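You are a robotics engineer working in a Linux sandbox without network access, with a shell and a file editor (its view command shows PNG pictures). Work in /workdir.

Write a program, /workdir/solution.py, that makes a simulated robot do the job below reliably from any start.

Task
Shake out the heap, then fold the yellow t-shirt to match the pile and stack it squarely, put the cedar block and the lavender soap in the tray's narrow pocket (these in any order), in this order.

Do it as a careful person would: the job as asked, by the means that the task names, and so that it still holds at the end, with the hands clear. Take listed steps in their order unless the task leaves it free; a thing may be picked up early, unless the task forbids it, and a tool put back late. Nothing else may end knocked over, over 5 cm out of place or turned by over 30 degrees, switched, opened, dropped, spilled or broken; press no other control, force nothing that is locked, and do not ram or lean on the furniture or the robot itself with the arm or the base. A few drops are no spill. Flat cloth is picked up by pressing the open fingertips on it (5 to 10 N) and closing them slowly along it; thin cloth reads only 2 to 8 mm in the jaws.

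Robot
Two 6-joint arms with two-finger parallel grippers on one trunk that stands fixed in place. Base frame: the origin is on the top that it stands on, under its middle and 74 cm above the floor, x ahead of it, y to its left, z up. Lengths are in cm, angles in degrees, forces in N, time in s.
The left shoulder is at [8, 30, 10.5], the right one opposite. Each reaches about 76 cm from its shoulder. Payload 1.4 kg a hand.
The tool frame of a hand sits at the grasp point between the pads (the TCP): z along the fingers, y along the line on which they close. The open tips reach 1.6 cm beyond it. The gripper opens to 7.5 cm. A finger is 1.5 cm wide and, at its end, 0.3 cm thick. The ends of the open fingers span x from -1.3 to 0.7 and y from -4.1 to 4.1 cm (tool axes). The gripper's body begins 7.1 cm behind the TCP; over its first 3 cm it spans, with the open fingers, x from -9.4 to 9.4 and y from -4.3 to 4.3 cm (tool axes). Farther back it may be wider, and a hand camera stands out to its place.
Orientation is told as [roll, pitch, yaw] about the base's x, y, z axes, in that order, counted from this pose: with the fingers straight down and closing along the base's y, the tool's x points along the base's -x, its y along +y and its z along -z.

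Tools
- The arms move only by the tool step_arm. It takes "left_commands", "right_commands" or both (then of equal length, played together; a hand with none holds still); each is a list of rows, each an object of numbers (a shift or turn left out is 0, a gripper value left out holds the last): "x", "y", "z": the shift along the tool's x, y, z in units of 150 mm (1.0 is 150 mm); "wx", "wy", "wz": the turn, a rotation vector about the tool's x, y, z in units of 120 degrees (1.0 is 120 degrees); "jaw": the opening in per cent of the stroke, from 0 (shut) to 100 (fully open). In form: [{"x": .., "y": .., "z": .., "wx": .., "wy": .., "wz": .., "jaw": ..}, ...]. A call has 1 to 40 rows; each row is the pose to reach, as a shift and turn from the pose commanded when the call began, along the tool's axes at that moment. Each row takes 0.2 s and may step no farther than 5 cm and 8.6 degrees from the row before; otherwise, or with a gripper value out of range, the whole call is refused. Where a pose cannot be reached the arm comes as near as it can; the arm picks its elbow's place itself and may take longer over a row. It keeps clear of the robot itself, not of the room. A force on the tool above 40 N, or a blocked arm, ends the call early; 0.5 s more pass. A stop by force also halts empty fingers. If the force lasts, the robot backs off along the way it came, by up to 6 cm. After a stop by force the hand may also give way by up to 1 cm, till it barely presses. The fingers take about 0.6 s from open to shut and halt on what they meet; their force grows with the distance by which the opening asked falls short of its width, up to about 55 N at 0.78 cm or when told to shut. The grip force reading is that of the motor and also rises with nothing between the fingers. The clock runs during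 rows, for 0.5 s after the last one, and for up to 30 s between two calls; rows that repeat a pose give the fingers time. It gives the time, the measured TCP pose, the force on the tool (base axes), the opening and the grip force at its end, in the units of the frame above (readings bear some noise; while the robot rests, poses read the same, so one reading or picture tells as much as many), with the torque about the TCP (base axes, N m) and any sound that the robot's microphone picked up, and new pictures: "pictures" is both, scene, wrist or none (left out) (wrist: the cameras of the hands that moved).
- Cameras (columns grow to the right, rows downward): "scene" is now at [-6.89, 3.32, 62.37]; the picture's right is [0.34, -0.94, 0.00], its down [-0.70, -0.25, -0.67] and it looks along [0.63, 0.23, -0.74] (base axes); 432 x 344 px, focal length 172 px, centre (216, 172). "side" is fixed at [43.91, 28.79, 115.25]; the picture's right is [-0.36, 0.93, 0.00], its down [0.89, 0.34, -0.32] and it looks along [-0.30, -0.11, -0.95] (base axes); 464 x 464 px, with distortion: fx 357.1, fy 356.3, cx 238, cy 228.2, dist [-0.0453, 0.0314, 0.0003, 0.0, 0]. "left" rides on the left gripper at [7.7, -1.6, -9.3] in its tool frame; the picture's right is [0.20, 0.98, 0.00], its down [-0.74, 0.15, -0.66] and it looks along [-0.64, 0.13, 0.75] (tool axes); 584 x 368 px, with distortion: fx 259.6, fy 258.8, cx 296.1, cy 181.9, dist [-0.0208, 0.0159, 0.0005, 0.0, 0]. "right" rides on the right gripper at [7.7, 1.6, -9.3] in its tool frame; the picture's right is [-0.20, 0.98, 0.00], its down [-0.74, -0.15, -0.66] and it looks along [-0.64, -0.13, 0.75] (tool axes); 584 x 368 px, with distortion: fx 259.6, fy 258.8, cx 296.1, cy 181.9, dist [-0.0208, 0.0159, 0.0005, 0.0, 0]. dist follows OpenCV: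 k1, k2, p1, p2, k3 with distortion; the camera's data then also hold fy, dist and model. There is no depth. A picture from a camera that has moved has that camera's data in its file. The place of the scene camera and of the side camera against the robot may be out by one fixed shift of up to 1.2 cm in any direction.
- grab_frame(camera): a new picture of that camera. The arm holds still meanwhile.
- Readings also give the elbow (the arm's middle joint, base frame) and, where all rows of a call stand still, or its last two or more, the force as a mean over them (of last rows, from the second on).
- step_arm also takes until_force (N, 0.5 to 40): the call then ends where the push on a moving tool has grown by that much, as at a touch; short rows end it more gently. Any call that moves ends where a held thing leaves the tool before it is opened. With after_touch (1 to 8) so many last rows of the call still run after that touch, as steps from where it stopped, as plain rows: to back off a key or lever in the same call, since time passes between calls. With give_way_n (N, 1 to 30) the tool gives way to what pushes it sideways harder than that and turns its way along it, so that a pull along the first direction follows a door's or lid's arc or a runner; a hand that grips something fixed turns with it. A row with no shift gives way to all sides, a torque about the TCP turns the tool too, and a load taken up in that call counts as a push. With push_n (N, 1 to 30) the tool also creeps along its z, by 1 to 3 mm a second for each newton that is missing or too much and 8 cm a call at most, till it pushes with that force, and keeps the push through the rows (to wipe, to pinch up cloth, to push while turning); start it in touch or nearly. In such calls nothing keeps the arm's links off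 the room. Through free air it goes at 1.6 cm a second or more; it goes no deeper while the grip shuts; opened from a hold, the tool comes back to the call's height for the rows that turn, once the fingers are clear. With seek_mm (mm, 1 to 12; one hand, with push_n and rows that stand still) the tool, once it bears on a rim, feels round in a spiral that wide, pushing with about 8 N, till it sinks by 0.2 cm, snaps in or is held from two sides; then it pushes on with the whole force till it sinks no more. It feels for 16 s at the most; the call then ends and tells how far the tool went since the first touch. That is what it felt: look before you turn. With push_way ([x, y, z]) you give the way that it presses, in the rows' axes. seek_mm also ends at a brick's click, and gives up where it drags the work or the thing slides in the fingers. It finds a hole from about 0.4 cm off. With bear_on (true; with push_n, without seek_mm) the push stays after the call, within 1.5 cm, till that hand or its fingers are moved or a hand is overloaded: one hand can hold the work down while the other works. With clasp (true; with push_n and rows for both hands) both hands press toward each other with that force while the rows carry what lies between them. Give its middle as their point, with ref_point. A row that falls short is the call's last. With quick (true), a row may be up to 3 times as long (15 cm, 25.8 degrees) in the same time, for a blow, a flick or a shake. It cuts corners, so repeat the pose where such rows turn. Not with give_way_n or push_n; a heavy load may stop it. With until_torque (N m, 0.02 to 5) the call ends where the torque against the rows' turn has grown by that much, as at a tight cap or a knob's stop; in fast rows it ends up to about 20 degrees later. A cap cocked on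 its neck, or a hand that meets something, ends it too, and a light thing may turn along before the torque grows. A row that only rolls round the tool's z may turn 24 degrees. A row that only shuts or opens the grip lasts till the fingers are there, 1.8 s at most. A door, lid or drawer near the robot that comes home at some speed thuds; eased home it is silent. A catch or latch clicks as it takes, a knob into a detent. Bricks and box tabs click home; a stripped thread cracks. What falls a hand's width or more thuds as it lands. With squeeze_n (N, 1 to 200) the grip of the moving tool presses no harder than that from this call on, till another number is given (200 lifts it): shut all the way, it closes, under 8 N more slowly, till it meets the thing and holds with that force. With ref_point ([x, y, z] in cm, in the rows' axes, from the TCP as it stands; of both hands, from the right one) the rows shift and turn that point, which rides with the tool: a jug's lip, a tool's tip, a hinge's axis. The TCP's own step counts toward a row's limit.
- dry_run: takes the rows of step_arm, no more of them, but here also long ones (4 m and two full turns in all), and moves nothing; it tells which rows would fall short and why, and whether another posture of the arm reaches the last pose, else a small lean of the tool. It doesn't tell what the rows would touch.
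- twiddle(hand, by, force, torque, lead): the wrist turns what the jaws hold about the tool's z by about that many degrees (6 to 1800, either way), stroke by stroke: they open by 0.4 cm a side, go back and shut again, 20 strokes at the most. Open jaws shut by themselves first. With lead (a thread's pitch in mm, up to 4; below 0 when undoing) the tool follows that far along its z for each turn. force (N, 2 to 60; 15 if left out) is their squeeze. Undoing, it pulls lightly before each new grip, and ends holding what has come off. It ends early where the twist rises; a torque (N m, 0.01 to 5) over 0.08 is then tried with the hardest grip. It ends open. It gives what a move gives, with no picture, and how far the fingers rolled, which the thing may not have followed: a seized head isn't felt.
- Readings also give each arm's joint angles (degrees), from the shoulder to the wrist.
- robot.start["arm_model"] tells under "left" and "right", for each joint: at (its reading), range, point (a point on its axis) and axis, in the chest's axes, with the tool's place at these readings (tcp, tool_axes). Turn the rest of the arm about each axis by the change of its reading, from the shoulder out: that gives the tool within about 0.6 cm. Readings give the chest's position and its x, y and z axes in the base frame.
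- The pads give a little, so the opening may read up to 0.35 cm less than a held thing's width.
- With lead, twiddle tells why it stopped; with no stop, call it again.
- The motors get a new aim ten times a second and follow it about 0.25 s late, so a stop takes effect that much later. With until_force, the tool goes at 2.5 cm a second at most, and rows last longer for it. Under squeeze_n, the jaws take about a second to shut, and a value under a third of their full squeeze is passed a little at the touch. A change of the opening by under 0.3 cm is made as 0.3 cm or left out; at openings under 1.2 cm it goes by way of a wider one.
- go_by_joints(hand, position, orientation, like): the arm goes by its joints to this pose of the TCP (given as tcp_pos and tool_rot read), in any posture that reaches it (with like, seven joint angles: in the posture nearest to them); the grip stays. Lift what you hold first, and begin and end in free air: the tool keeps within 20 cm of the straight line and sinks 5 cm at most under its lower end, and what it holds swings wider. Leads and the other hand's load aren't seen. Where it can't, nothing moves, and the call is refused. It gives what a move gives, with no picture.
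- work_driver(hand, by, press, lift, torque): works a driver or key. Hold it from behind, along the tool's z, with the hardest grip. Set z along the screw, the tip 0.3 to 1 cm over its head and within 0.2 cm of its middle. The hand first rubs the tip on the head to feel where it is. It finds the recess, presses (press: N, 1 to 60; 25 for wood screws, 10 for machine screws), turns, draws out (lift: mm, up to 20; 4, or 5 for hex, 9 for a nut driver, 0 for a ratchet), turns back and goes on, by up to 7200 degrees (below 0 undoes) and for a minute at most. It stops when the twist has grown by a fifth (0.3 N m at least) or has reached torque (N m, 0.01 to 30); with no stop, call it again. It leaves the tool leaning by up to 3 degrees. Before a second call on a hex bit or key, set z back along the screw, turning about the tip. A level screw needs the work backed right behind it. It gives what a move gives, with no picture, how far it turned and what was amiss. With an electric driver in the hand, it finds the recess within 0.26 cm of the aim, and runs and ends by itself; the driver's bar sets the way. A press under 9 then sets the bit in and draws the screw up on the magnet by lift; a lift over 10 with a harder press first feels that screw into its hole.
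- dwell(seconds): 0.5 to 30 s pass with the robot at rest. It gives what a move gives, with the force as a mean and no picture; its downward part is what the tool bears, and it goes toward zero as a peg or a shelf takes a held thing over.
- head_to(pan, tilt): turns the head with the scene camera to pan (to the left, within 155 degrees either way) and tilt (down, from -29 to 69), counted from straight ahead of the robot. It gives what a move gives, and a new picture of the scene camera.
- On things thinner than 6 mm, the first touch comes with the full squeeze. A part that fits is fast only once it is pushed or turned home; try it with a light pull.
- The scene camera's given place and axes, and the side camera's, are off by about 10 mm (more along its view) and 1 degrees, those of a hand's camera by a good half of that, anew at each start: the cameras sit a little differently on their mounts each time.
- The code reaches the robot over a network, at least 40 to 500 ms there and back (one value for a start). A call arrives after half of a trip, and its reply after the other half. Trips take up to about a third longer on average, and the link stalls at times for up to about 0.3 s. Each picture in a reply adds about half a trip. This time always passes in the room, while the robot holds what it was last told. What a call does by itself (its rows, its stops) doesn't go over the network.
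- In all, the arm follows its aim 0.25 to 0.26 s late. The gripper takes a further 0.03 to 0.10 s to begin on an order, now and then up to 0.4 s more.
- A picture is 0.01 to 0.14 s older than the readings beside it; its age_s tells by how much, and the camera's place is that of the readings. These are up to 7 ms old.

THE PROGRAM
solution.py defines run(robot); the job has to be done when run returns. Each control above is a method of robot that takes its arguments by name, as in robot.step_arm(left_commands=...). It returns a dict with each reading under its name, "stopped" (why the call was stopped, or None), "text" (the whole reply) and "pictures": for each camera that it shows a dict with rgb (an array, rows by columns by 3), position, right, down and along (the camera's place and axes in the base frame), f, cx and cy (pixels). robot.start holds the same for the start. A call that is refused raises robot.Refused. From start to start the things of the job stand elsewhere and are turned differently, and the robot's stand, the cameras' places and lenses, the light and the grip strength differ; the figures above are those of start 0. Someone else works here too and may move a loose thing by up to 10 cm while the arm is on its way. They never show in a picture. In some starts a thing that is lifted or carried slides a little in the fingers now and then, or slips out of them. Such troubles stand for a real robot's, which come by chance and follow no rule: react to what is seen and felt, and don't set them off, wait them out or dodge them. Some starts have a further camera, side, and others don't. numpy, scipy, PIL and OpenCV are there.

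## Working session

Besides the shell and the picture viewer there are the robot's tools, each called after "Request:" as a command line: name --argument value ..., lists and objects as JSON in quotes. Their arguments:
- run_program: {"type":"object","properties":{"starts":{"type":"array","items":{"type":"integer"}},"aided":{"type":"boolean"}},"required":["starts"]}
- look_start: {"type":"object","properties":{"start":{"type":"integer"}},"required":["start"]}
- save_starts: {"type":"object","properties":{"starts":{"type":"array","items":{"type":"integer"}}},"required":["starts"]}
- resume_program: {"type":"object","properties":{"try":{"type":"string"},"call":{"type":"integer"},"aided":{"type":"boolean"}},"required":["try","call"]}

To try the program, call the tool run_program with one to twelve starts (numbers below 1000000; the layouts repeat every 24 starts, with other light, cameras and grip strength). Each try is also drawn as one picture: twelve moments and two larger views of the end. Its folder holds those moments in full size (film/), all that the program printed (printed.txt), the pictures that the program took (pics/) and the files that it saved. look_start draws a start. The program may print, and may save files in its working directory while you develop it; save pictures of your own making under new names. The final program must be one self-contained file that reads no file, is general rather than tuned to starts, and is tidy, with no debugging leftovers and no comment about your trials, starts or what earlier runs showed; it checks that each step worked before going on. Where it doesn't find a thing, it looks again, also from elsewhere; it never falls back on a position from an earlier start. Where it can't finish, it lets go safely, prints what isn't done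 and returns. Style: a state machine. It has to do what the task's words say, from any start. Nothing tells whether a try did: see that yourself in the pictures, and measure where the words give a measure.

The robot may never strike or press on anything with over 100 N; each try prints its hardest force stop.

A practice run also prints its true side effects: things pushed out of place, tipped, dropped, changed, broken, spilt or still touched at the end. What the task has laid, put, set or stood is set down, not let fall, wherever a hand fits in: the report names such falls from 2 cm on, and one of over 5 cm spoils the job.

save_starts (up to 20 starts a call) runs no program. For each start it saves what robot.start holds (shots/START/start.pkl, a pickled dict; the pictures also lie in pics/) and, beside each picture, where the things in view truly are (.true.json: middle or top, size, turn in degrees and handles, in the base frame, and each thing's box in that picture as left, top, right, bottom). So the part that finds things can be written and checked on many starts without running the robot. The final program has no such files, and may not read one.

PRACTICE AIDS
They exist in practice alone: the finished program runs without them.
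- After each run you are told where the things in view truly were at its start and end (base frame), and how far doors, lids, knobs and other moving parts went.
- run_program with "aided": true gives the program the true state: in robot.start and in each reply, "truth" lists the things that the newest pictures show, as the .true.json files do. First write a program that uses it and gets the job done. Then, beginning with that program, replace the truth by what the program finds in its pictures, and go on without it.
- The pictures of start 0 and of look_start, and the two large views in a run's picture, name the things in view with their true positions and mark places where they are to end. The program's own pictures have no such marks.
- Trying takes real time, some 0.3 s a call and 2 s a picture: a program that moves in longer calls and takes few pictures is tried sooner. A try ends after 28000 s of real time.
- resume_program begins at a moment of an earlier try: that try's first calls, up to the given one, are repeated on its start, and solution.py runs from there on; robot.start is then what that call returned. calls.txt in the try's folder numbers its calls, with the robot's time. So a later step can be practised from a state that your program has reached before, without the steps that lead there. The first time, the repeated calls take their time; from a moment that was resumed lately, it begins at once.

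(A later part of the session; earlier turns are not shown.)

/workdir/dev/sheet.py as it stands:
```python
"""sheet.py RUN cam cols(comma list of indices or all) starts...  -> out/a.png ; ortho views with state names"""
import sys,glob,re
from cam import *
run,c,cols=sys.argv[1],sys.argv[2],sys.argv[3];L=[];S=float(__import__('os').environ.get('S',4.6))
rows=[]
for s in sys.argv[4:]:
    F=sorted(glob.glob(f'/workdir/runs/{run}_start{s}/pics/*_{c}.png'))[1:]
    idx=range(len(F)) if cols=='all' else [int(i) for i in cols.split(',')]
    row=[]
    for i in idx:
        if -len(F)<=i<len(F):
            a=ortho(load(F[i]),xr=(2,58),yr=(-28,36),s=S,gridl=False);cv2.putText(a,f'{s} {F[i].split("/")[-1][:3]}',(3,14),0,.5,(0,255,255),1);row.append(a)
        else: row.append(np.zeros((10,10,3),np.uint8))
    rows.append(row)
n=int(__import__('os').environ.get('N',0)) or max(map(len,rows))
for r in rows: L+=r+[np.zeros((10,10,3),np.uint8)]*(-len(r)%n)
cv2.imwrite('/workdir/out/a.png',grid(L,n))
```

Request:
run_program --starts '[13,24,59,81,108,123,152,182,196,218,246,284]' --aided true

```text
start 13: the program ran to its end; ended at 115 s after 60 calls; force stops 0; side effects: none; picture: runs/015_start13/film.png
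truly, at the start (base frame, cm): yellow t-shirt middle [30.5, -0.4, 3.2], its own corners (two of the hem, then the upper outer ends) [[37.9, 2.6, 0.1], [31.3, -0.5, 0.1], [22.6, 7.4, 0.1], [38.2, -5.9, 0.1]], the middle of its top edge [21.9, -1.0, 0.5], 21% lying open; cedar block middle [37.9, -25.5, 1.0], turned 116.0 degrees; tray's narrow pocket top [16.3, 53.0, 0.4], turned 90.0 degrees; lavender soap middle [28.1, -23.2, 1.0], turned 97.0 degrees; folded t-shirt middle [33.9, 53.2, 3.6], turned 91.0 degrees; folded t-shirt middle [33.1, 53.1, 1.5], turned 89.0 degrees; drawer tray middle [30.5, 53.0, 1.3], turned 90.0 degrees
truly, at the end (base frame, cm): yellow t-shirt middle [26.4, -2.8, 0.8], its own corners (two of the hem, then the upper outer ends) [[24.0, 14.7, 0.6], [35.0, 20.2, 2.1], [22.2, -11.0, 1.7], [31.1, -15.2, 0.5]], the middle of its top edge [27.0, -22.0, 0.2], 51% lying open; cedar block middle [36.0, -34.7, 1.0], turned 177.0 degrees; tray's narrow pocket top [16.3, 53.0, 0.4], turned 90.0 degrees; lavender soap middle [26.0, -34.9, 1.0], turned 91.0 degrees; folded t-shirt middle [33.9, 53.2, 3.6], turned 91.0 degrees; drawer tray middle [30.5, 53.0, 1.3], turned 90.0 degrees; folded t-shirt middle [33.1, 53.1, 1.5], turned 89.0 degrees
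EXC Trouble('the hands find no way to fold the shirt in half')

start 24: the program ran to its end; ended at 167 s after 65 calls; force stops 0; side effects: tee is still touched; picture: runs/015_start24/film.png
truly, at the start (base frame, cm): yellow t-shirt middle [27.8, 14.9, 3.2], its own corners (two of the hem, then the upper outer ends) [[35.7, 15.4, 0.1], [28.5, 14.5, 0.1], [22.8, 24.7, 0.1], [33.3, 7.2, 0.1]], the middle of its top edge [19.4, 17.1, 0.5], 20% lying open; cedar block middle [36.3, -16.6, 1.0], turned 81.0 degrees; tray's narrow pocket top [16.3, 63.0, 0.4], turned 90.0 degrees; lavender soap middle [28.9, -13.7, 1.0], turned 62.0 degrees; folded t-shirt middle [33.9, 63.2, 3.6], turned 91.0 degrees; folded t-shirt middle [33.1, 63.1, 1.5], turned 89.0 degrees; drawer tray middle [30.5, 63.0, 1.3], turned 90.0 degrees
truly, at the end (base frame, cm): yellow t-shirt middle [24.4, -3.2, 1.0], its own corners (two of the hem, then the upper outer ends) [[19.0, 16.7, 0.7], [34.6, 16.3, 0.8], [25.0, -12.9, 3.4], [28.9, -12.4, 1.0]], the middle of its top edge [24.4, -16.0, 0.2], 45% lying open; cedar block middle [36.4, -32.1, 1.0], turned 89.0 degrees; tray's narrow pocket top [16.3, 63.0, 0.4], turned 90.0 degrees; lavender soap middle [26.0, -32.3, 1.0], turned -1.0 degrees; folded t-shirt middle [33.1, 63.1, 1.5], turned 89.0 degrees
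EXC Trouble('the fingers caught no cloth')

start 59: the program ran to its end; ended at 25 s after 15 calls; force stops 0; side effects: lavender soap was dropped, not set down; lavender soap was let fall 5 cm into its place; picture: runs/015_start59/film.png
truly, at the start (base frame, cm): yellow t-shirt middle [34.6, -2.6, 3.2], its own corners (two of the hem, then the upper outer ends) [[42.2, -0.5, 0.1], [35.3, -2.8, 0.1], [27.7, 6.0, 0.1], [41.6, -8.9, 0.1]], the middle of its top edge [25.9, -2.1, 0.5], 20% lying open; cedar block middle [37.1, -24.0, 1.0], turned 81.0 degrees; tray's narrow pocket top [16.5, 53.6, 0.4], turned 90.0 degrees; lavender soap middle [29.6, -27.1, 1.0], turned 92.0 degrees; folded t-shirt middle [34.0, 54.0, 3.6], turned 91.0 degrees; folded t-shirt middle [33.3, 53.8, 1.5], turned 90.0 degrees; drawer tray middle [30.7, 53.7, 1.3], turned 90.0 degrees
truly, at the end (base frame, cm): yellow t-shirt middle [34.6, -2.6, 3.2], its own corners (two of the hem, then the upper outer ends) [[42.2, -0.5, 0.1], [35.3, -2.8, 0.1], [27.7, 6.0, 0.1], [41.6, -8.9, 0.1]], the middle of its top edge [25.9, -2.1, 0.5], 20% lying open; cedar block middle [36.2, -35.1, 1.0], turned 87.0 degrees; tray's narrow pocket top [16.5, 53.6, 0.4], turned 90.0 degrees; lavender soap middle [28.3, -32.1, 1.0], turned 85.0 degrees; folded t-shirt middle [34.0, 54.0, 3.6], turned 91.0 degrees; drawer tray middle [30.7, 53.7, 1.3], turned 90.0 degrees; folded t-shirt middle [33.3, 53.8, 1.5], turned 90.0 degrees
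EXC Trouble('a thing could not be set down')

start 81: the program ran to its end; ended at 55 s after 42 calls; force stops 0; side effects: tee is still touched; picture: runs/015_start81/film.png
truly, at the start (base frame, cm): yellow t-shirt middle [33.5, 8.4, 3.2], its own corners (two of the hem, then the upper outer ends) [[41.4, 7.8, 0.1], [34.1, 8.0, 0.1], [29.9, 18.8, 0.1], [37.9, 0.1, 0.1]], the middle of its top edge [25.5, 11.8, 0.5], 21% lying open; cedar block middle [39.7, -13.0, 1.0], turned 90.0 degrees; tray's narrow pocket top [16.3, 63.0, 0.4], turned 90.0 degrees; lavender soap middle [27.1, -13.1, 1.0], turned 85.0 degrees; folded t-shirt middle [33.9, 63.2, 3.6], turned 91.0 degrees; folded t-shirt middle [33.1, 63.1, 1.5], turned 89.0 degrees; drawer tray middle [30.5, 63.0, 1.3], turned 90.0 degrees
truly, at the end (base frame, cm): yellow t-shirt middle [19.3, -5.6, 2.0], its own corners (two of the hem, then the upper outer ends) [[33.4, -18.2, 0.2], [28.7, 12.8, 1.2], [12.4, 15.4, 0.2], [18.4, -22.5, 5.8]], the middle of its top edge [18.5, -5.2, 0.3], 46% lying open; cedar block middle [36.1, -32.8, 1.0], turned 90.0 degrees; tray's narrow pocket top [16.3, 63.0, 0.4], turned 90.0 degrees; lavender soap middle [26.3, -32.9, 1.0], turned 86.0 degrees; folded t-shirt middle [33.9, 63.2, 3.6], turned 91.0 degrees; drawer tray middle [30.5, 63.0, 1.3], turned 90.0 degrees; folded t-shirt middle [33.1, 63.1, 1.5], turned 89.0 degrees
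EXC Trouble('the left hand finds no way to its place')

start 108: the program ran to its end; ended at 23 s after 57 calls; force stops 0; side effects: none; picture: runs/015_start108/film.png
truly, at the start (base frame, cm): yellow t-shirt middle [28.9, -11.4, 3.2], its own corners (two of the hem, then the upper outer ends) [[36.4, -13.8, 0.1], [29.4, -11.9, 0.1], [27.9, -0.4, 0.1], [31.2, -20.5, 0.1]], the middle of its top edge [21.9, -6.2, 0.5], 20% lying open; cedar block middle [39.6, -33.1, 1.0], turned 76.0 degrees; tray's narrow pocket top [15.8, 44.0, 0.4], turned 89.0 degrees; lavender soap middle [28.3, -35.6, 1.0], turned 84.0 degrees; folded t-shirt middle [33.3, 44.0, 3.6], turned 90.0 degrees; folded t-shirt middle [32.6, 43.9, 1.5], turned 88.0 degrees; drawer tray middle [30.0, 43.8, 1.3], turned 89.0 degrees
truly, at the end (base frame, cm): yellow t-shirt middle [28.9, -11.4, 3.2], its own corners (two of the hem, then the upper outer ends) [[36.4, -13.8, 0.1], [29.4, -11.9, 0.1], [27.9, -0.4, 0.1], [31.2, -20.5, 0.1]], the middle of its top edge [21.9, -6.2, 0.5], 20% lying open; cedar block middle [39.6, -33.1, 1.0], turned 76.0 degrees; tray's narrow pocket top [15.8, 44.0, 0.4], turned 89.0 degrees; lavender soap middle [28.3, -35.6, 1.0], turned 84.0 degrees; folded t-shirt middle [33.3, 44.0, 3.6], turned 90.0 degrees; drawer tray middle [30.0, 43.8, 1.3], turned 89.0 degrees; folded t-shirt middle [32.6, 43.9, 1.5], turned 88.0 degrees
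EXC Trouble('the right hand finds no way to its place')

start 123: the program ran to its end; ended at 87 s after 39 calls; force stops 0; side effects: tee is still touched; picture: runs/015_start123/film.png
truly, at the start (base frame, cm): yellow t-shirt middle [37.3, 10.1, 3.2], its own corners (two of the hem, then the upper outer ends) [[45.1, 11.1, 0.1], [38.0, 9.7, 0.1], [31.6, 19.5, 0.1], [43.3, 2.8, 0.1]], the middle of its top edge [28.7, 11.7, 0.5], 20% lying open; cedar block middle [38.6, -17.5, 1.0], turned 89.0 degrees; tray's narrow pocket top [13.2, 63.1, 0.4], turned 92.0 degrees; lavender soap middle [28.6, -15.5, 1.0], turned 103.0 degrees; folded t-shirt middle [30.7, 64.0, 3.6], turned 93.0 degrees; folded t-shirt middle [29.7, 63.7, 1.5], turned 91.0 degrees; drawer tray middle [27.4, 63.6, 1.3], turned 92.0 degrees
truly, at the end (base frame, cm): yellow t-shirt middle [19.9, -5.2, 2.0], its own corners (two of the hem, then the upper outer ends) [[31.7, -18.5, 0.2], [29.1, 12.4, 1.2], [15.5, 15.9, 0.9], [18.3, -22.8, 6.1]], the middle of its top edge [18.3, -4.6, 1.1], 43% lying open; cedar block middle [36.3, -32.4, 1.0], turned 89.0 degrees; tray's narrow pocket top [13.2, 63.1, 0.4], turned 92.0 degrees; lavender soap middle [26.6, -32.0, 1.0], turned 90.0 degrees; folded t-shirt middle [30.7, 64.0, 3.6], turned 93.0 degrees; drawer tray middle [27.4, 63.6, 1.3], turned 92.0 degrees; folded t-shirt middle [29.7, 63.7, 1.5], turned 91.0 degrees
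EXC Trouble('the left hand finds no way to its place')

start 152: the program ran to its end; ended at 28 s after 63 calls; force stops 0; side effects: none; picture: runs/015_start152/film.png
truly, at the start (base frame, cm): yellow t-shirt middle [35.0, -0.3, 3.2], its own corners (two of the hem, then the upper outer ends) [[43.0, -0.5, 0.1], [35.7, -0.7, 0.1], [31.0, 10.0, 0.1], [39.8, -8.4, 0.1]], the middle of its top edge [26.9, 2.7, 0.5], 20% lying open; cedar block middle [36.6, -24.4, 1.0], turned 73.0 degrees; tray's narrow pocket top [13.3, 53.0, 0.4], turned 90.0 degrees; lavender soap middle [28.6, -26.4, 1.0], turned 76.0 degrees; folded t-shirt middle [30.9, 53.3, 3.6], turned 91.0 degrees; folded t-shirt middle [30.1, 53.1, 1.5], turned 89.0 degrees; drawer tray middle [27.5, 53.1, 1.3], turned 90.0 degrees
truly, at the end (base frame, cm): yellow t-shirt middle [35.0, -0.3, 3.2], its own corners (two of the hem, then the upper outer ends) [[43.0, -0.5, 0.1], [35.7, -0.7, 0.1], [31.0, 10.0, 0.1], [39.8, -8.4, 0.1]], the middle of its top edge [26.9, 2.7, 0.5], 20% lying open; cedar block middle [36.2, -34.7, 1.0], turned 91.0 degrees; tray's narrow pocket top [13.3, 53.0, 0.4], turned 90.0 degrees; lavender soap middle [28.6, -26.4, 1.0], turned 76.0 degrees; folded t-shirt middle [30.9, 53.3, 3.6], turned 91.0 degrees; drawer tray middle [27.5, 53.1, 1.3], turned 90.0 degrees; folded t-shirt middle [30.1, 53.1, 1.5], turned 89.0 degrees
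EXC Trouble('the right hand finds no way to its place')

start 182: the program ran to its end; ended at 73 s after 38 calls; force stops 0; side effects: tee is still touched; picture: runs/015_start182/film.png
truly, at the start (base frame, cm): yellow t-shirt middle [30.9, -0.4, 3.2], its own corners (two of the hem, then the upper outer ends) [[38.8, -1.1, 0.1], [31.5, -0.8, 0.1], [27.4, 10.1, 0.1], [35.2, -8.8, 0.1]], the middle of its top edge [22.9, 3.1, 0.5], 21% lying open; cedar block middle [36.5, -26.5, 1.0], turned 94.0 degrees; tray's narrow pocket top [12.5, 54.1, 0.4], turned 89.0 degrees; lavender soap middle [26.8, -27.1, 1.0], turned 84.0 degrees; folded t-shirt middle [30.1, 54.1, 3.6], turned 90.0 degrees; folded t-shirt middle [29.3, 54.0, 1.5], turned 88.0 degrees; drawer tray middle [26.7, 53.9, 1.3], turned 89.0 degrees
truly, at the end (base frame, cm): yellow t-shirt middle [19.8, -4.9, 2.0], its own corners (two of the hem, then the upper outer ends) [[30.8, -17.6, 0.2], [27.3, 13.1, 1.3], [16.9, 15.8, 0.9], [18.6, -22.5, 5.9]], the middle of its top edge [16.4, -2.9, 0.2], 41% lying open; cedar block middle [36.2, -34.8, 1.0], turned 88.0 degrees; tray's narrow pocket top [12.5, 54.1, 0.4], turned 89.0 degrees; lavender soap middle [26.1, -34.9, 1.0], turned 86.0 degrees; folded t-shirt middle [30.1, 54.1, 3.6], turned 90.0 degrees; drawer tray middle [26.7, 53.9, 1.3], turned 89.0 degrees; folded t-shirt middle [29.3, 54.0, 1.5], turned 88.0 degrees
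EXC Trouble('the left hand finds no way to its place')

start 196: the program ran to its end; ended at 164 s after 89 calls; force stops 0; side effects: none; picture: runs/015_start196/film.png
truly, at the start (base frame, cm): yellow t-shirt middle [24.5, 0.6, 3.2], its own corners (two of the hem, then the upper outer ends) [[31.5, 4.3, 0.1], [25.3, 0.6, 0.1], [15.9, 7.5, 0.1], [32.7, -4.1, 0.1]], the middle of its top edge [16.0, -0.8, 0.5], 21% lying open; cedar block middle [32.2, -18.3, 1.0], turned 82.0 degrees; tray's narrow pocket top [9.9, 58.2, 0.4], turned 90.0 degrees; lavender soap middle [24.0, -23.9, 1.0], turned 102.0 degrees; folded t-shirt middle [27.5, 58.3, 3.6], turned 90.0 degrees; folded t-shirt middle [26.7, 58.2, 1.5], turned 89.0 degrees; drawer tray middle [24.1, 58.1, 1.3], turned 90.0 degrees
truly, at the end (base frame, cm): yellow t-shirt middle [20.9, -5.5, 0.7], its own corners (two of the hem, then the upper outer ends) [[17.6, 15.5, 0.6], [24.5, 17.3, 1.5], [16.4, -16.1, 2.3], [23.3, -17.4, 0.7]], the middle of its top edge [21.6, -24.8, 0.2], 51% lying open; cedar block middle [36.2, -34.8, 1.0], turned 93.0 degrees; tray's narrow pocket top [9.9, 58.2, 0.4], turned 90.0 degrees; lavender soap middle [26.2, -35.0, 1.0], turned 109.0 degrees; folded t-shirt middle [27.5, 58.3, 3.6], turned 90.0 degrees; folded t-shirt middle [26.7, 58.2, 1.5], turned 89.0 degrees; drawer tray middle [24.1, 58.1, 1.3], turned 90.0 degrees
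EXC Trouble('the hands find no way to fold the shirt in half')

start 218: the program ran to its end; ended at 22 s after 64 calls; force stops 0; side effects: none; picture: runs/015_start218/film.png
truly, at the start (base frame, cm): yellow t-shirt middle [13.9, 5.1, 3.2], its own corners (two of the hem, then the upper outer ends) [[21.8, 5.5, 0.1], [14.6, 4.7, 0.1], [9.0, 15.0, 0.1], [19.3, -2.7, 0.1]], the middle of its top edge [5.5, 7.4, 0.5], 20% lying open; cedar block middle [23.2, -14.5, 1.0], turned 89.0 degrees; tray's narrow pocket top [1.3, 63.0, 0.4], turned 90.0 degrees; lavender soap middle [13.6, -18.6, 1.0], turned 63.0 degrees; folded t-shirt middle [18.9, 63.2, 3.6], turned 91.0 degrees; folded t-shirt middle [18.1, 63.1, 1.5], turned 89.0 degrees; drawer tray middle [15.5, 63.0, 1.3], turned 90.0 degrees
truly, at the end (base frame, cm): yellow t-shirt middle [13.9, 5.1, 3.2], its own corners (two of the hem, then the upper outer ends) [[21.8, 5.5, 0.1], [14.6, 4.7, 0.1], [9.0, 15.0, 0.1], [19.3, -2.7, 0.1]], the middle of its top edge [5.5, 7.4, 0.5], 20% lying open; cedar block middle [32.9, -32.6, 1.0], turned 91.0 degrees; tray's narrow pocket top [1.3, 63.0, 0.4], turned 90.0 degrees; lavender soap middle [13.6, -18.6, 1.0], turned 63.0 degrees; folded t-shirt middle [18.9, 63.2, 3.6], turned 91.0 degrees; folded t-shirt middle [18.1, 63.1, 1.5], turned 89.0 degrees; drawer tray middle [15.5, 63.0, 1.3], turned 90.0 degrees
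EXC Trouble('the right hand finds no way to its place')

start 246: the program ran to its end; ended at 74 s after 37 calls; force stops 1, the hardest at 40 N; side effects: tee is still touched; picture: runs/015_start246/film.png
truly, at the start (base frame, cm): yellow t-shirt middle [14.8, 3.4, 3.2], its own corners (two of the hem, then the upper outer ends) [[22.7, 3.4, 0.1], [15.4, 3.0, 0.1], [10.3, 13.5, 0.1], [19.9, -4.6, 0.1]], the middle of its top edge [6.5, 6.1, 0.5], 20% lying open; cedar block middle [26.1, -18.9, 1.0], turned 100.0 degrees; tray's narrow pocket top [8.4, 58.7, 0.4], turned 91.0 degrees; lavender soap middle [18.1, -24.0, 1.0], turned 90.0 degrees; folded t-shirt middle [26.0, 59.1, 3.6], turned 91.0 degrees; folded t-shirt middle [25.2, 58.9, 1.5], turned 90.0 degrees; drawer tray middle [22.6, 58.9, 1.3], turned 91.0 degrees
truly, at the end (base frame, cm): yellow t-shirt middle [19.8, -5.8, 1.9], its own corners (two of the hem, then the upper outer ends) [[29.0, -18.2, 0.2], [25.5, 12.7, 1.0], [17.4, 15.1, 0.1], [19.0, -22.8, 6.0]], the middle of its top edge [18.5, -4.0, 1.3], 38% lying open; cedar block middle [36.5, -35.0, 1.0], turned 88.0 degrees; tray's narrow pocket top [8.4, 58.7, 0.4], turned 91.0 degrees; lavender soap middle [26.3, -35.1, 1.0], turned 89.0 degrees; folded t-shirt middle [26.0, 59.1, 3.6], turned 91.0 degrees; folded t-shirt middle [25.2, 58.9, 1.5], turned 90.0 degrees; drawer tray middle [22.6, 58.9, 1.3], turned 91.0 degrees
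EXC Trouble('the left hand finds no way to its place')

start 284: the program ran to its end; ended at 114 s after 61 calls; force stops 0; side effects: tee is still touched; picture: runs/015_start284/film.png
truly, at the start (base frame, cm): yellow t-shirt middle [17.0, 6.7, 3.2], its own corners (two of the hem, then the upper outer ends) [[25.0, 6.6, 0.1], [17.7, 6.3, 0.1], [12.7, 16.8, 0.1], [22.0, -1.3, 0.1]], the middle of its top edge [8.8, 9.5, 0.5], 20% lying open; cedar block middle [34.6, -18.4, 1.0], turned 73.0 degrees; tray's narrow pocket top [11.3, 58.0, 0.4], turned 90.0 degrees; lavender soap middle [22.0, -20.5, 1.0], turned 73.0 degrees; folded t-shirt middle [28.9, 58.2, 3.6], turned 91.0 degrees; folded t-shirt middle [28.1, 58.1, 1.5], turned 89.0 degrees; drawer tray middle [25.5, 58.0, 1.3], turned 90.0 degrees
truly, at the end (base frame, cm): yellow t-shirt middle [20.9, -2.3, 0.8], its own corners (two of the hem, then the upper outer ends) [[18.8, 19.3, 0.7], [32.1, 19.0, 1.0], [21.2, -12.8, 2.8], [24.4, -14.4, 0.7]], the middle of its top edge [22.6, -21.3, 0.2], 48% lying open; cedar block middle [36.5, -34.8, 1.0], turned 96.0 degrees; tray's narrow pocket top [11.3, 58.0, 0.4], turned 90.0 degrees; lavender soap middle [25.9, -34.9, 1.0], turned 91.0 degrees; folded t-shirt middle [28.1, 58.1, 1.5], turned 89.0 degrees; folded t-shirt middle [28.9, 58.2, 3.6], turned 91.0 degrees; drawer tray middle [25.5, 58.0, 1.3], turned 90.0 degrees
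EXC Trouble('the hands did not get to the shirt')
```

```bash
cd /workdir; for s in 108 152 218 81 123 246; do echo == $s; grep -v "^   shirt\|^  File\|^    \|^take" runs/015_start$s/log.txt | awk '/^   dry/{n++; if(n<4)print; next}{n=0;print}' | tail -8 | cut -c1-190; done; echo == 59; grep -v "^  File\|^    " runs/015_start59/log.txt | tail -7 | cut -c1-200
```

```text
== 108
[3] go_b survey t=4.1 real=3 | r [23.8,-42.0,15.0] [0,1,0] F[1,-1,0] o7.51 g0
[4] head survey t=5.5 real=5
   dry right : row 2, 3 (row 2:  the robot's body; short by 7.7 cm and 0.0 degrees; no clear posture reaches the last
   dry right : row 2, 3 (row 2:  the robot's body; short by 6.3 cm and 0.0 degrees; no clear posture reaches the last
   dry right : row 1, 2, 3 (row 1: joint 6 at its end (1 is at the shoulder); short by 16.5 cm and 71.0 degrees; no c
Traceback (most recent call last):
Trouble: the right hand finds no way to its place

== 152
[9] step clear_area/put t=14.7 real=14 | r [36.2,-34.7,2.4] [0,0,0] F[1,1,2] o4.94 g25
[10] step clear_area/put/let_go/aside t=17.8 real=17 | r [24.5,-41.8,15.2] [-1,0,0] F[1,0,1] o6.94 g0
   dry right : row 2, 3 (row 2:  the robot's body; short by 7.7 cm and 0.0 degrees; no clear posture reaches the last
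   dry right : row 2, 3 (row 2:  the robot's body; short by 6.0 cm and 0.0 degrees; no clear posture reaches the last
   dry right : row 1, 2, 3 (row 1: joint 6 at its end (1 is at the shoulder); short by 16.7 cm and 72.0 degrees; no c
Traceback (most recent call last):
Trouble: the right hand finds no way to its place

== 218
[9] step clear_area/put t=14.7 real=15 | r [33.0,-32.3,2.3] [0,-1,0] F[0,-1,2] o4.96 g21
[10] step clear_area/put/let_go/aside t=17.6 real=18 | r [24.4,-42.3,15.1] [-1,0,0] F[2,-1,1] o6.96 g0
   dry right : row 2, 3 (row 2:  the robot's body; short by 6.0 cm and 0.0 degrees; no clear posture reaches the last
   dry right : row 2, 3 (row 2:  the robot's body; short by 4.7 cm and 0.0 degrees; no clear posture reaches the last
   dry right : row 1, 2, 3 (row 1: joint 6 at its end (1 is at the shoulder); short by 16.8 cm and 72.0 degrees; no c
Traceback (most recent call last):
Trouble: the right hand finds no way to its place

== 81
[23] step shake_out t=49.4 real=229 | l [21.8,23.8,14.9] [-1,0,0] F[-2,0,-3] o4.03 g0 | r [19.2,-22.9,8.0] [0,0,10] F[3,1,1] o0.44 g59
[24] step shake_out/aside t=50.9 real=244 | l [23.5,42.0,15.0] [0,0,0] F[-1,-1,-1] o4.03 g0
   dry left : row 1, 2, 3 (row 1:  the other arm; short by 6.9 cm and 9.0 degrees; no clear posture reaches the last 
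   dry left : row 1, 2, 3 (row 1:  the other arm; short by 6.6 cm and 9.0 degrees; no clear posture reaches the last 
   dry left : row 1, 2, 3 (row 1:  the other arm; short by 5.0 cm and 7.0 degrees; no clear posture reaches the last 
Traceback (most recent call last):
Trouble: the left hand finds no way to its place

== 123
[29] step shake_out t=82.6 real=407 | l [21.7,24.0,14.8] [0,0,0] F[-2,-1,-2] o3.98 g0 | r [19.0,-22.6,8.3] [0,0,10] F[0,2,1] o0.42 g54
[30] step shake_out/aside t=84.2 real=424 | l [24.0,42.2,15.0] [0,0,0] F[-2,-2,-1] o3.98 g0
   dry left : row 1, 2, 3 (row 1:  the other arm; short by 8.2 cm and 7.0 degrees; no clear posture reaches the last 
   dry left : row 1, 2, 3 (row 1:  the other arm; short by 5.4 cm and 2.0 degrees; no clear posture reaches the last 
   dry left : row 1, 2, 3 (row 1:  the other arm; short by 7.3 cm and 4.0 degrees; no clear posture reaches the last 
Traceback (most recent call last):
Trouble: the left hand finds no way to its place

== 246
[34] step shake_out t=72.2 real=438 | l [21.8,23.6,14.8] [0,0,0] F[-2,0,-2] o3.99 g0 | r [19.2,-23.0,7.9] [0,0,10] F[2,3,1] o0.6 g19
   > stops so far: 1, the hardest at 40 N
[35] step shake_out/aside t=73.7 real=455 | l [23.6,41.5,15.2] [0,0,0] F[-2,-2,-1] o3.99 g0
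   > stops so far: 1, the hardest at 40 N
   dry left : row 1, 2, 3 (row 1:  the other arm; short by 12.6 cm and 9.0 degrees; no clear posture reaches the last
Traceback (most recent call last):
Trouble: the left hand finds no way to its place

== 59
take soap [ 29.625      -27.05597878] 90.0 (array([ 29.76896858, -27.65856552]), 94.76364183425903)
[13] step clear_area/take t=22.7 real=23 | r [29.7,-26.8,2.3] [0,-1,0] F[-1,2,4] o5.59 g24
[15] step clear_area/put t=24.9 real=26 STOP:stopped in row 6 (right hand): the held thing left the tool; the commanded pose is now the measured one | r [26.1,-35.2,7.2] [0,0,0] F[1,0,1] o3.13 g0
   > stopped in row 6 (right hand): the held thing left the tool; the commanded pose is now the measured one
Traceback (most recent call last):
Trouble: a thing could not be set down
```

```bash
cd /workdir/dev; python3 sheet.py 015 side 0,1,2,3,4 13 24 196 284 123 182
```

```text
(no output)
```

View /workdir/out/a.png

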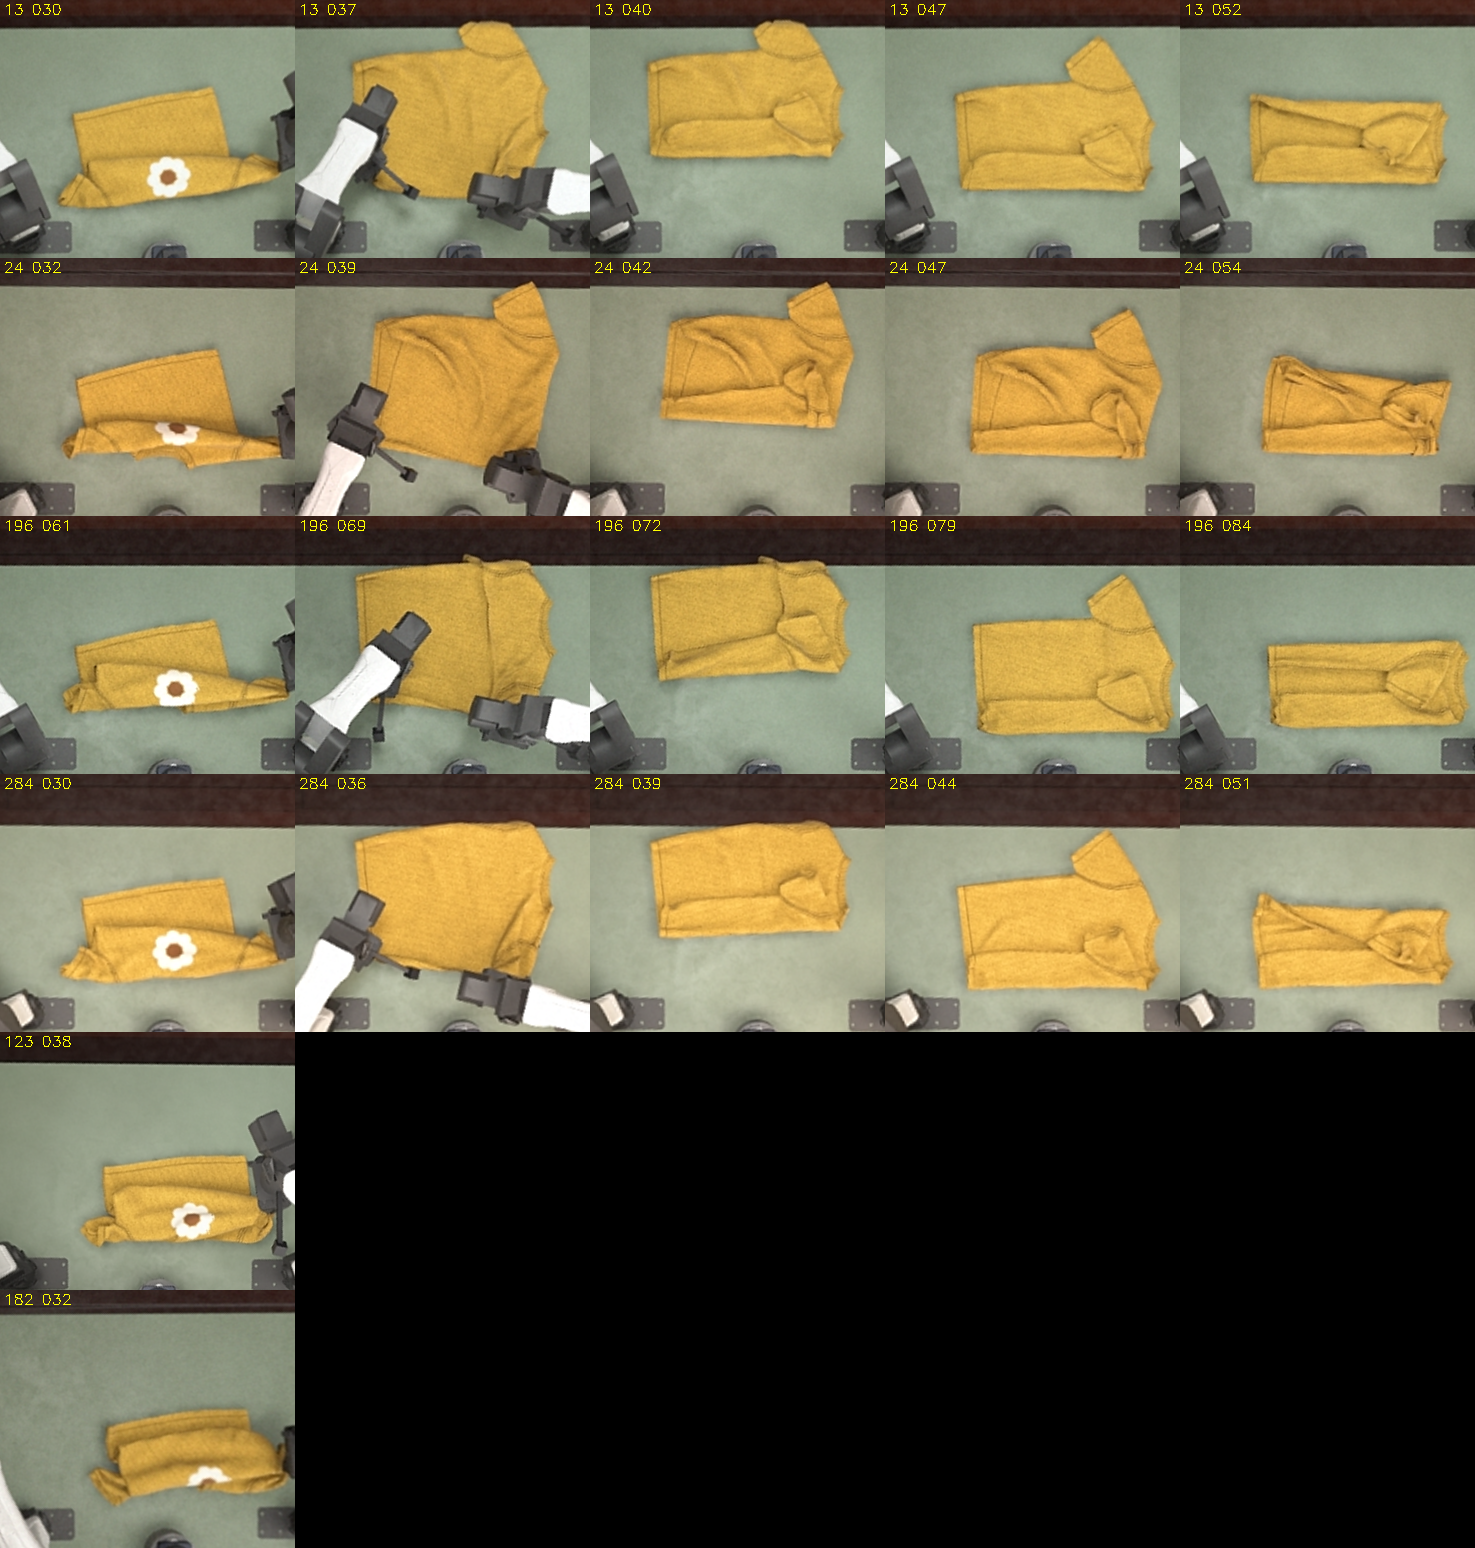

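```bash
cd /workdir; for s in 13 24 81 123 182 196 246 284; do echo == $s; grep "shake_out/pinch\|spread/pinch\|^corner" runs/015_start$s/log.txt | cut -c1-175 | sed 's/ step / /; s/real=[0-9]* //'; done; grep -B1 "^half" runs/015_start13/log.txt | grep -v "^--" | paste - - | cut -c1-250 | sed 's/no clear posture[^/]*//g; s/ cm and [0-9.]* degrees//g' | awk 'NR%2==1'; grep "^half.*True" runs/015_start{24,284}/log.txt | cut -c1-100; grep -A3 "fold_half" runs/015_start284/log.txt | cut -c1-220 | head
```

```text
== 13
[20] shake_out/pinch t=37.9 | l [23.6,6.7,2.2] [-3,1,35] F[0,1,9] o0.21 g58 | r [39.2,-5.8,2.1] [0,-1,46] F[2,1,6] o0.18 g58
corner [ 38.37881323 -10.57357887] -28.438505701611284 [36.88395439 -9.76401291  0.7        61.5614943   0.          0.        ]
[27] spread/pinch t=57.6 | l [36.9,-10.1,2.5] [-1,1,61] F[1,-1,6] o0.26 g58
== 24
[20] shake_out/pinch t=50.1 | l [24.2,24.2,1.7] [-2,0,14] F[0,0,9] o0.24 g55 | r [33.8,7.2,2.4] [2,-11,30] F[0,0,6] o0.35 g23
[21] shake_out/pinch t=62.6 | r [33.8,7.2,2.4] [2,-11,30] F[0,0,5] o0.46 g10
corner [38.04031917 -9.89338366] -29.68683424329465 [36.56345209 -9.05144327  0.7        60.31316576  0.          0.        ]
[28] spread/pinch t=84.2 | l [36.9,-9.8,2.4] [-2,2,60] F[1,-1,5] o0.19 g55
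== 81
[20] shake_out/pinch t=38.1 | l [31.3,18.4,1.7] [-2,0,6] F[2,0,6] o0.22 g59 | r [38.6,-0.0,2.2] [2,-1,23] F[-2,-1,5] o0.48 g59
== 123
[25] shake_out/pinch t=58.6 | l [33.0,19.6,1.7] [-1,-1,16] F[2,1,7] o0.34 g14 | r [43.6,3.1,2.3] [2,-12,34] F[0,2,4] o0.46 g53
[26] shake_out/pinch t=71.0 | l [33.0,19.5,1.7] [-1,-1,16] F[1,2,6] o0.31 g26
== 182
[20] shake_out/pinch t=45.9 | l [28.1,10.0,1.9] [-1,0,10] F[0,0,7] o0.42 g13 | r [35.5,-8.8,2.1] [2,-1,21] F[1,0,7] o0.56 g34
[21] shake_out/pinch t=53.8 | l [28.1,9.8,1.9] [-1,0,10] F[-1,0,8] o0.42 g12
== 196
[47] shake_out/pinch t=61.9 | l [16.6,7.2,2.1] [-2,2,38] F[1,1,10] o0.39 g14 | r [33.5,-4.0,2.1] [0,-1,56] F[0,1,5] o0.2 g55
[48] shake_out/pinch t=69.6 | l [16.8,6.9,2.0] [-2,2,38] F[0,0,8] o0.43 g6
corner [34.52733223 -9.53567831] -32.6017139147198 [ 33.09519055  -8.61972513   0.7        -77.60171391  10.
[55] spread/pinch t=94.3 | l [33.0,-8.9,2.2] [1,-11,-78] F[-1,2,4] o0.39 g18
[56] spread/pinch t=102.1 | l [33.1,-8.9,2.1] [1,-11,-78] F[-3,3,3] o0.5 g6
== 246
[30] shake_out/pinch t=49.2 | l [10.7,13.0,2.0] [-1,1,12] F[0,3,12] o0.42 g13 | r [19.9,-4.2,2.2] [3,0,26] F[-1,2,9] o0.63 g26
[31] shake_out/pinch t=61.5 | l [10.8,12.8,2.0] [-2,1,12] F[1,1,12] o0.39 g15 | r [20.0,-4.3,2.1] [3,0,26] F[0,2,10] o0.66 g22
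== 284
[20] shake_out/pinch t=35.7 | l [13.7,15.1,2.2] [-4,1,12] F[-1,-2,13] o0.18 g50 | r [22.5,-1.3,2.2] [2,-1,26] F[1,2,8] o0.18 g50
corner [ 35.33224884 -11.65464903] -33.1452078729283 [ 33.90885997 -10.72515232   0.7         11.85479213  10.
[27] spread/pinch t=55.9 | l [33.9,-11.1,2.2] [-2,-10,12] F[4,-4,8] o0.33 g50
   dry left : row 7, 8, 9 (row 7:  the other arm; short by 7.0; another posture of the arm reaches / right : row 2, 10 (row 2:  the other arm; short by 0.9; another posture of the arm reaches 	half (45, -45) 30 F
   dry left : row 6, 7 (row 6:  the other arm; short by 2.3; another posture of the arm reaches th / right : row 2, 5, 6 (row 2:  the other arm; short by 1.1; another posture of the arm reache	half (45, -90) 30 F
   dry left : row 8 (row 8:  the other arm; short by 1.3; another posture of the arm reaches the l / right : row 10 (row 10:  the other arm; short by 2.2; another posture of the arm reaches th	half (45, 0) 30 Fal
   dry left : row 7, 8, 9, 10 (row 7:  the other arm; short by 4.9; another posture of the arm rea / right : row 9, 10 (row 9:  the other arm; short by 1.2; another posture of the arm reaches 	half (0, -45) 30 Fa
   dry left : row 2, 3, 4, 6, 7 (row 2:  the other arm; short by 1.2; another posture of the arm r / right : row 2, 3, 6, 7 (row 2:  the other arm; short by 2.0; another posture of the arm rea	half (0, -90) 30 Fa
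   dry left : row 8, 9 (row 8:  the other arm; short by 4.9; another posture of the arm reaches th / right : row 9 (row 9:  the other arm; short by 5.1; another posture of the arm reaches the 	half (0, 0) 30 Fals
   dry left : row 2, 3, 7, 8 (row 2:  the other arm; short by 0.9; another posture of the arm reac / right : row 2 (row 2:  the other arm; short by 2.8; another posture of the arm reaches the 	half (90, -45) 30 F
   dry left : row 2, 3, 6, 7, 8, 9 (row 2:  the other arm; short by 0.9; another posture of the ar / right : row 2, 10 (row 2:  the other arm; short by 1.0; another posture of the arm reaches 	half (90, -90) 30 F
   dry left : row 3 (row 3:  the other arm; short by 3.6; another posture of the arm reaches the l / right : row 2 (row 2:  the other arm; short by 1.1; another posture of the arm reaches the 	half (90, 0) 30 Fal
runs/015_start24/log.txt:half (0, 0) 30 True [18.3 16.7] [34.7 15.1]
runs/015_start284/log.txt:half (45, -45) 30 True [13.1 17.5] [30.6 17.8]
runs/015_start284/log.txt:half (45, 0) 30 True [13.1 17.5] [30.  18.3]
runs/015_start284/log.txt:half (0, -45) 30 True [13.7 17.5] [30.6 17.8]
runs/015_start284/log.txt:half (0, 0) 30 True [13.7 17.5] [30.  18.3]
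runs/015_start284/log.txt:half (0, 0) 0 True [13.7 17.5] [30.  18.3]
[61] step fold_half/pinch t=114.2 real=686 | l [30.7,17.8,5.4] [0,0,-45] F[3,-1,1] o3.96 g0 | r [13.2,17.8,4.0] [3,-4,44] F[-2,-9,1] o4.03 g0
   > left hand out of reach, approached as far as the arm can: row 10 (row 10: the arm would meet the other arm; short by 1.7 cm and 0.0 degrees)
   > the right forearm leant on something, up to 18 N
Traceback (most recent call last):
--
  File "/workdir/src/e_job.py", line 319, in fold_half
    self.pinch(grips, height=5.5, first=first)
    ~~~~~~~~~~^^^^^^^^^^^^^^^^^^^^^^^^^^^^^^^^
  File "/workdir/src/e_job.py", line 85, in pinch
```

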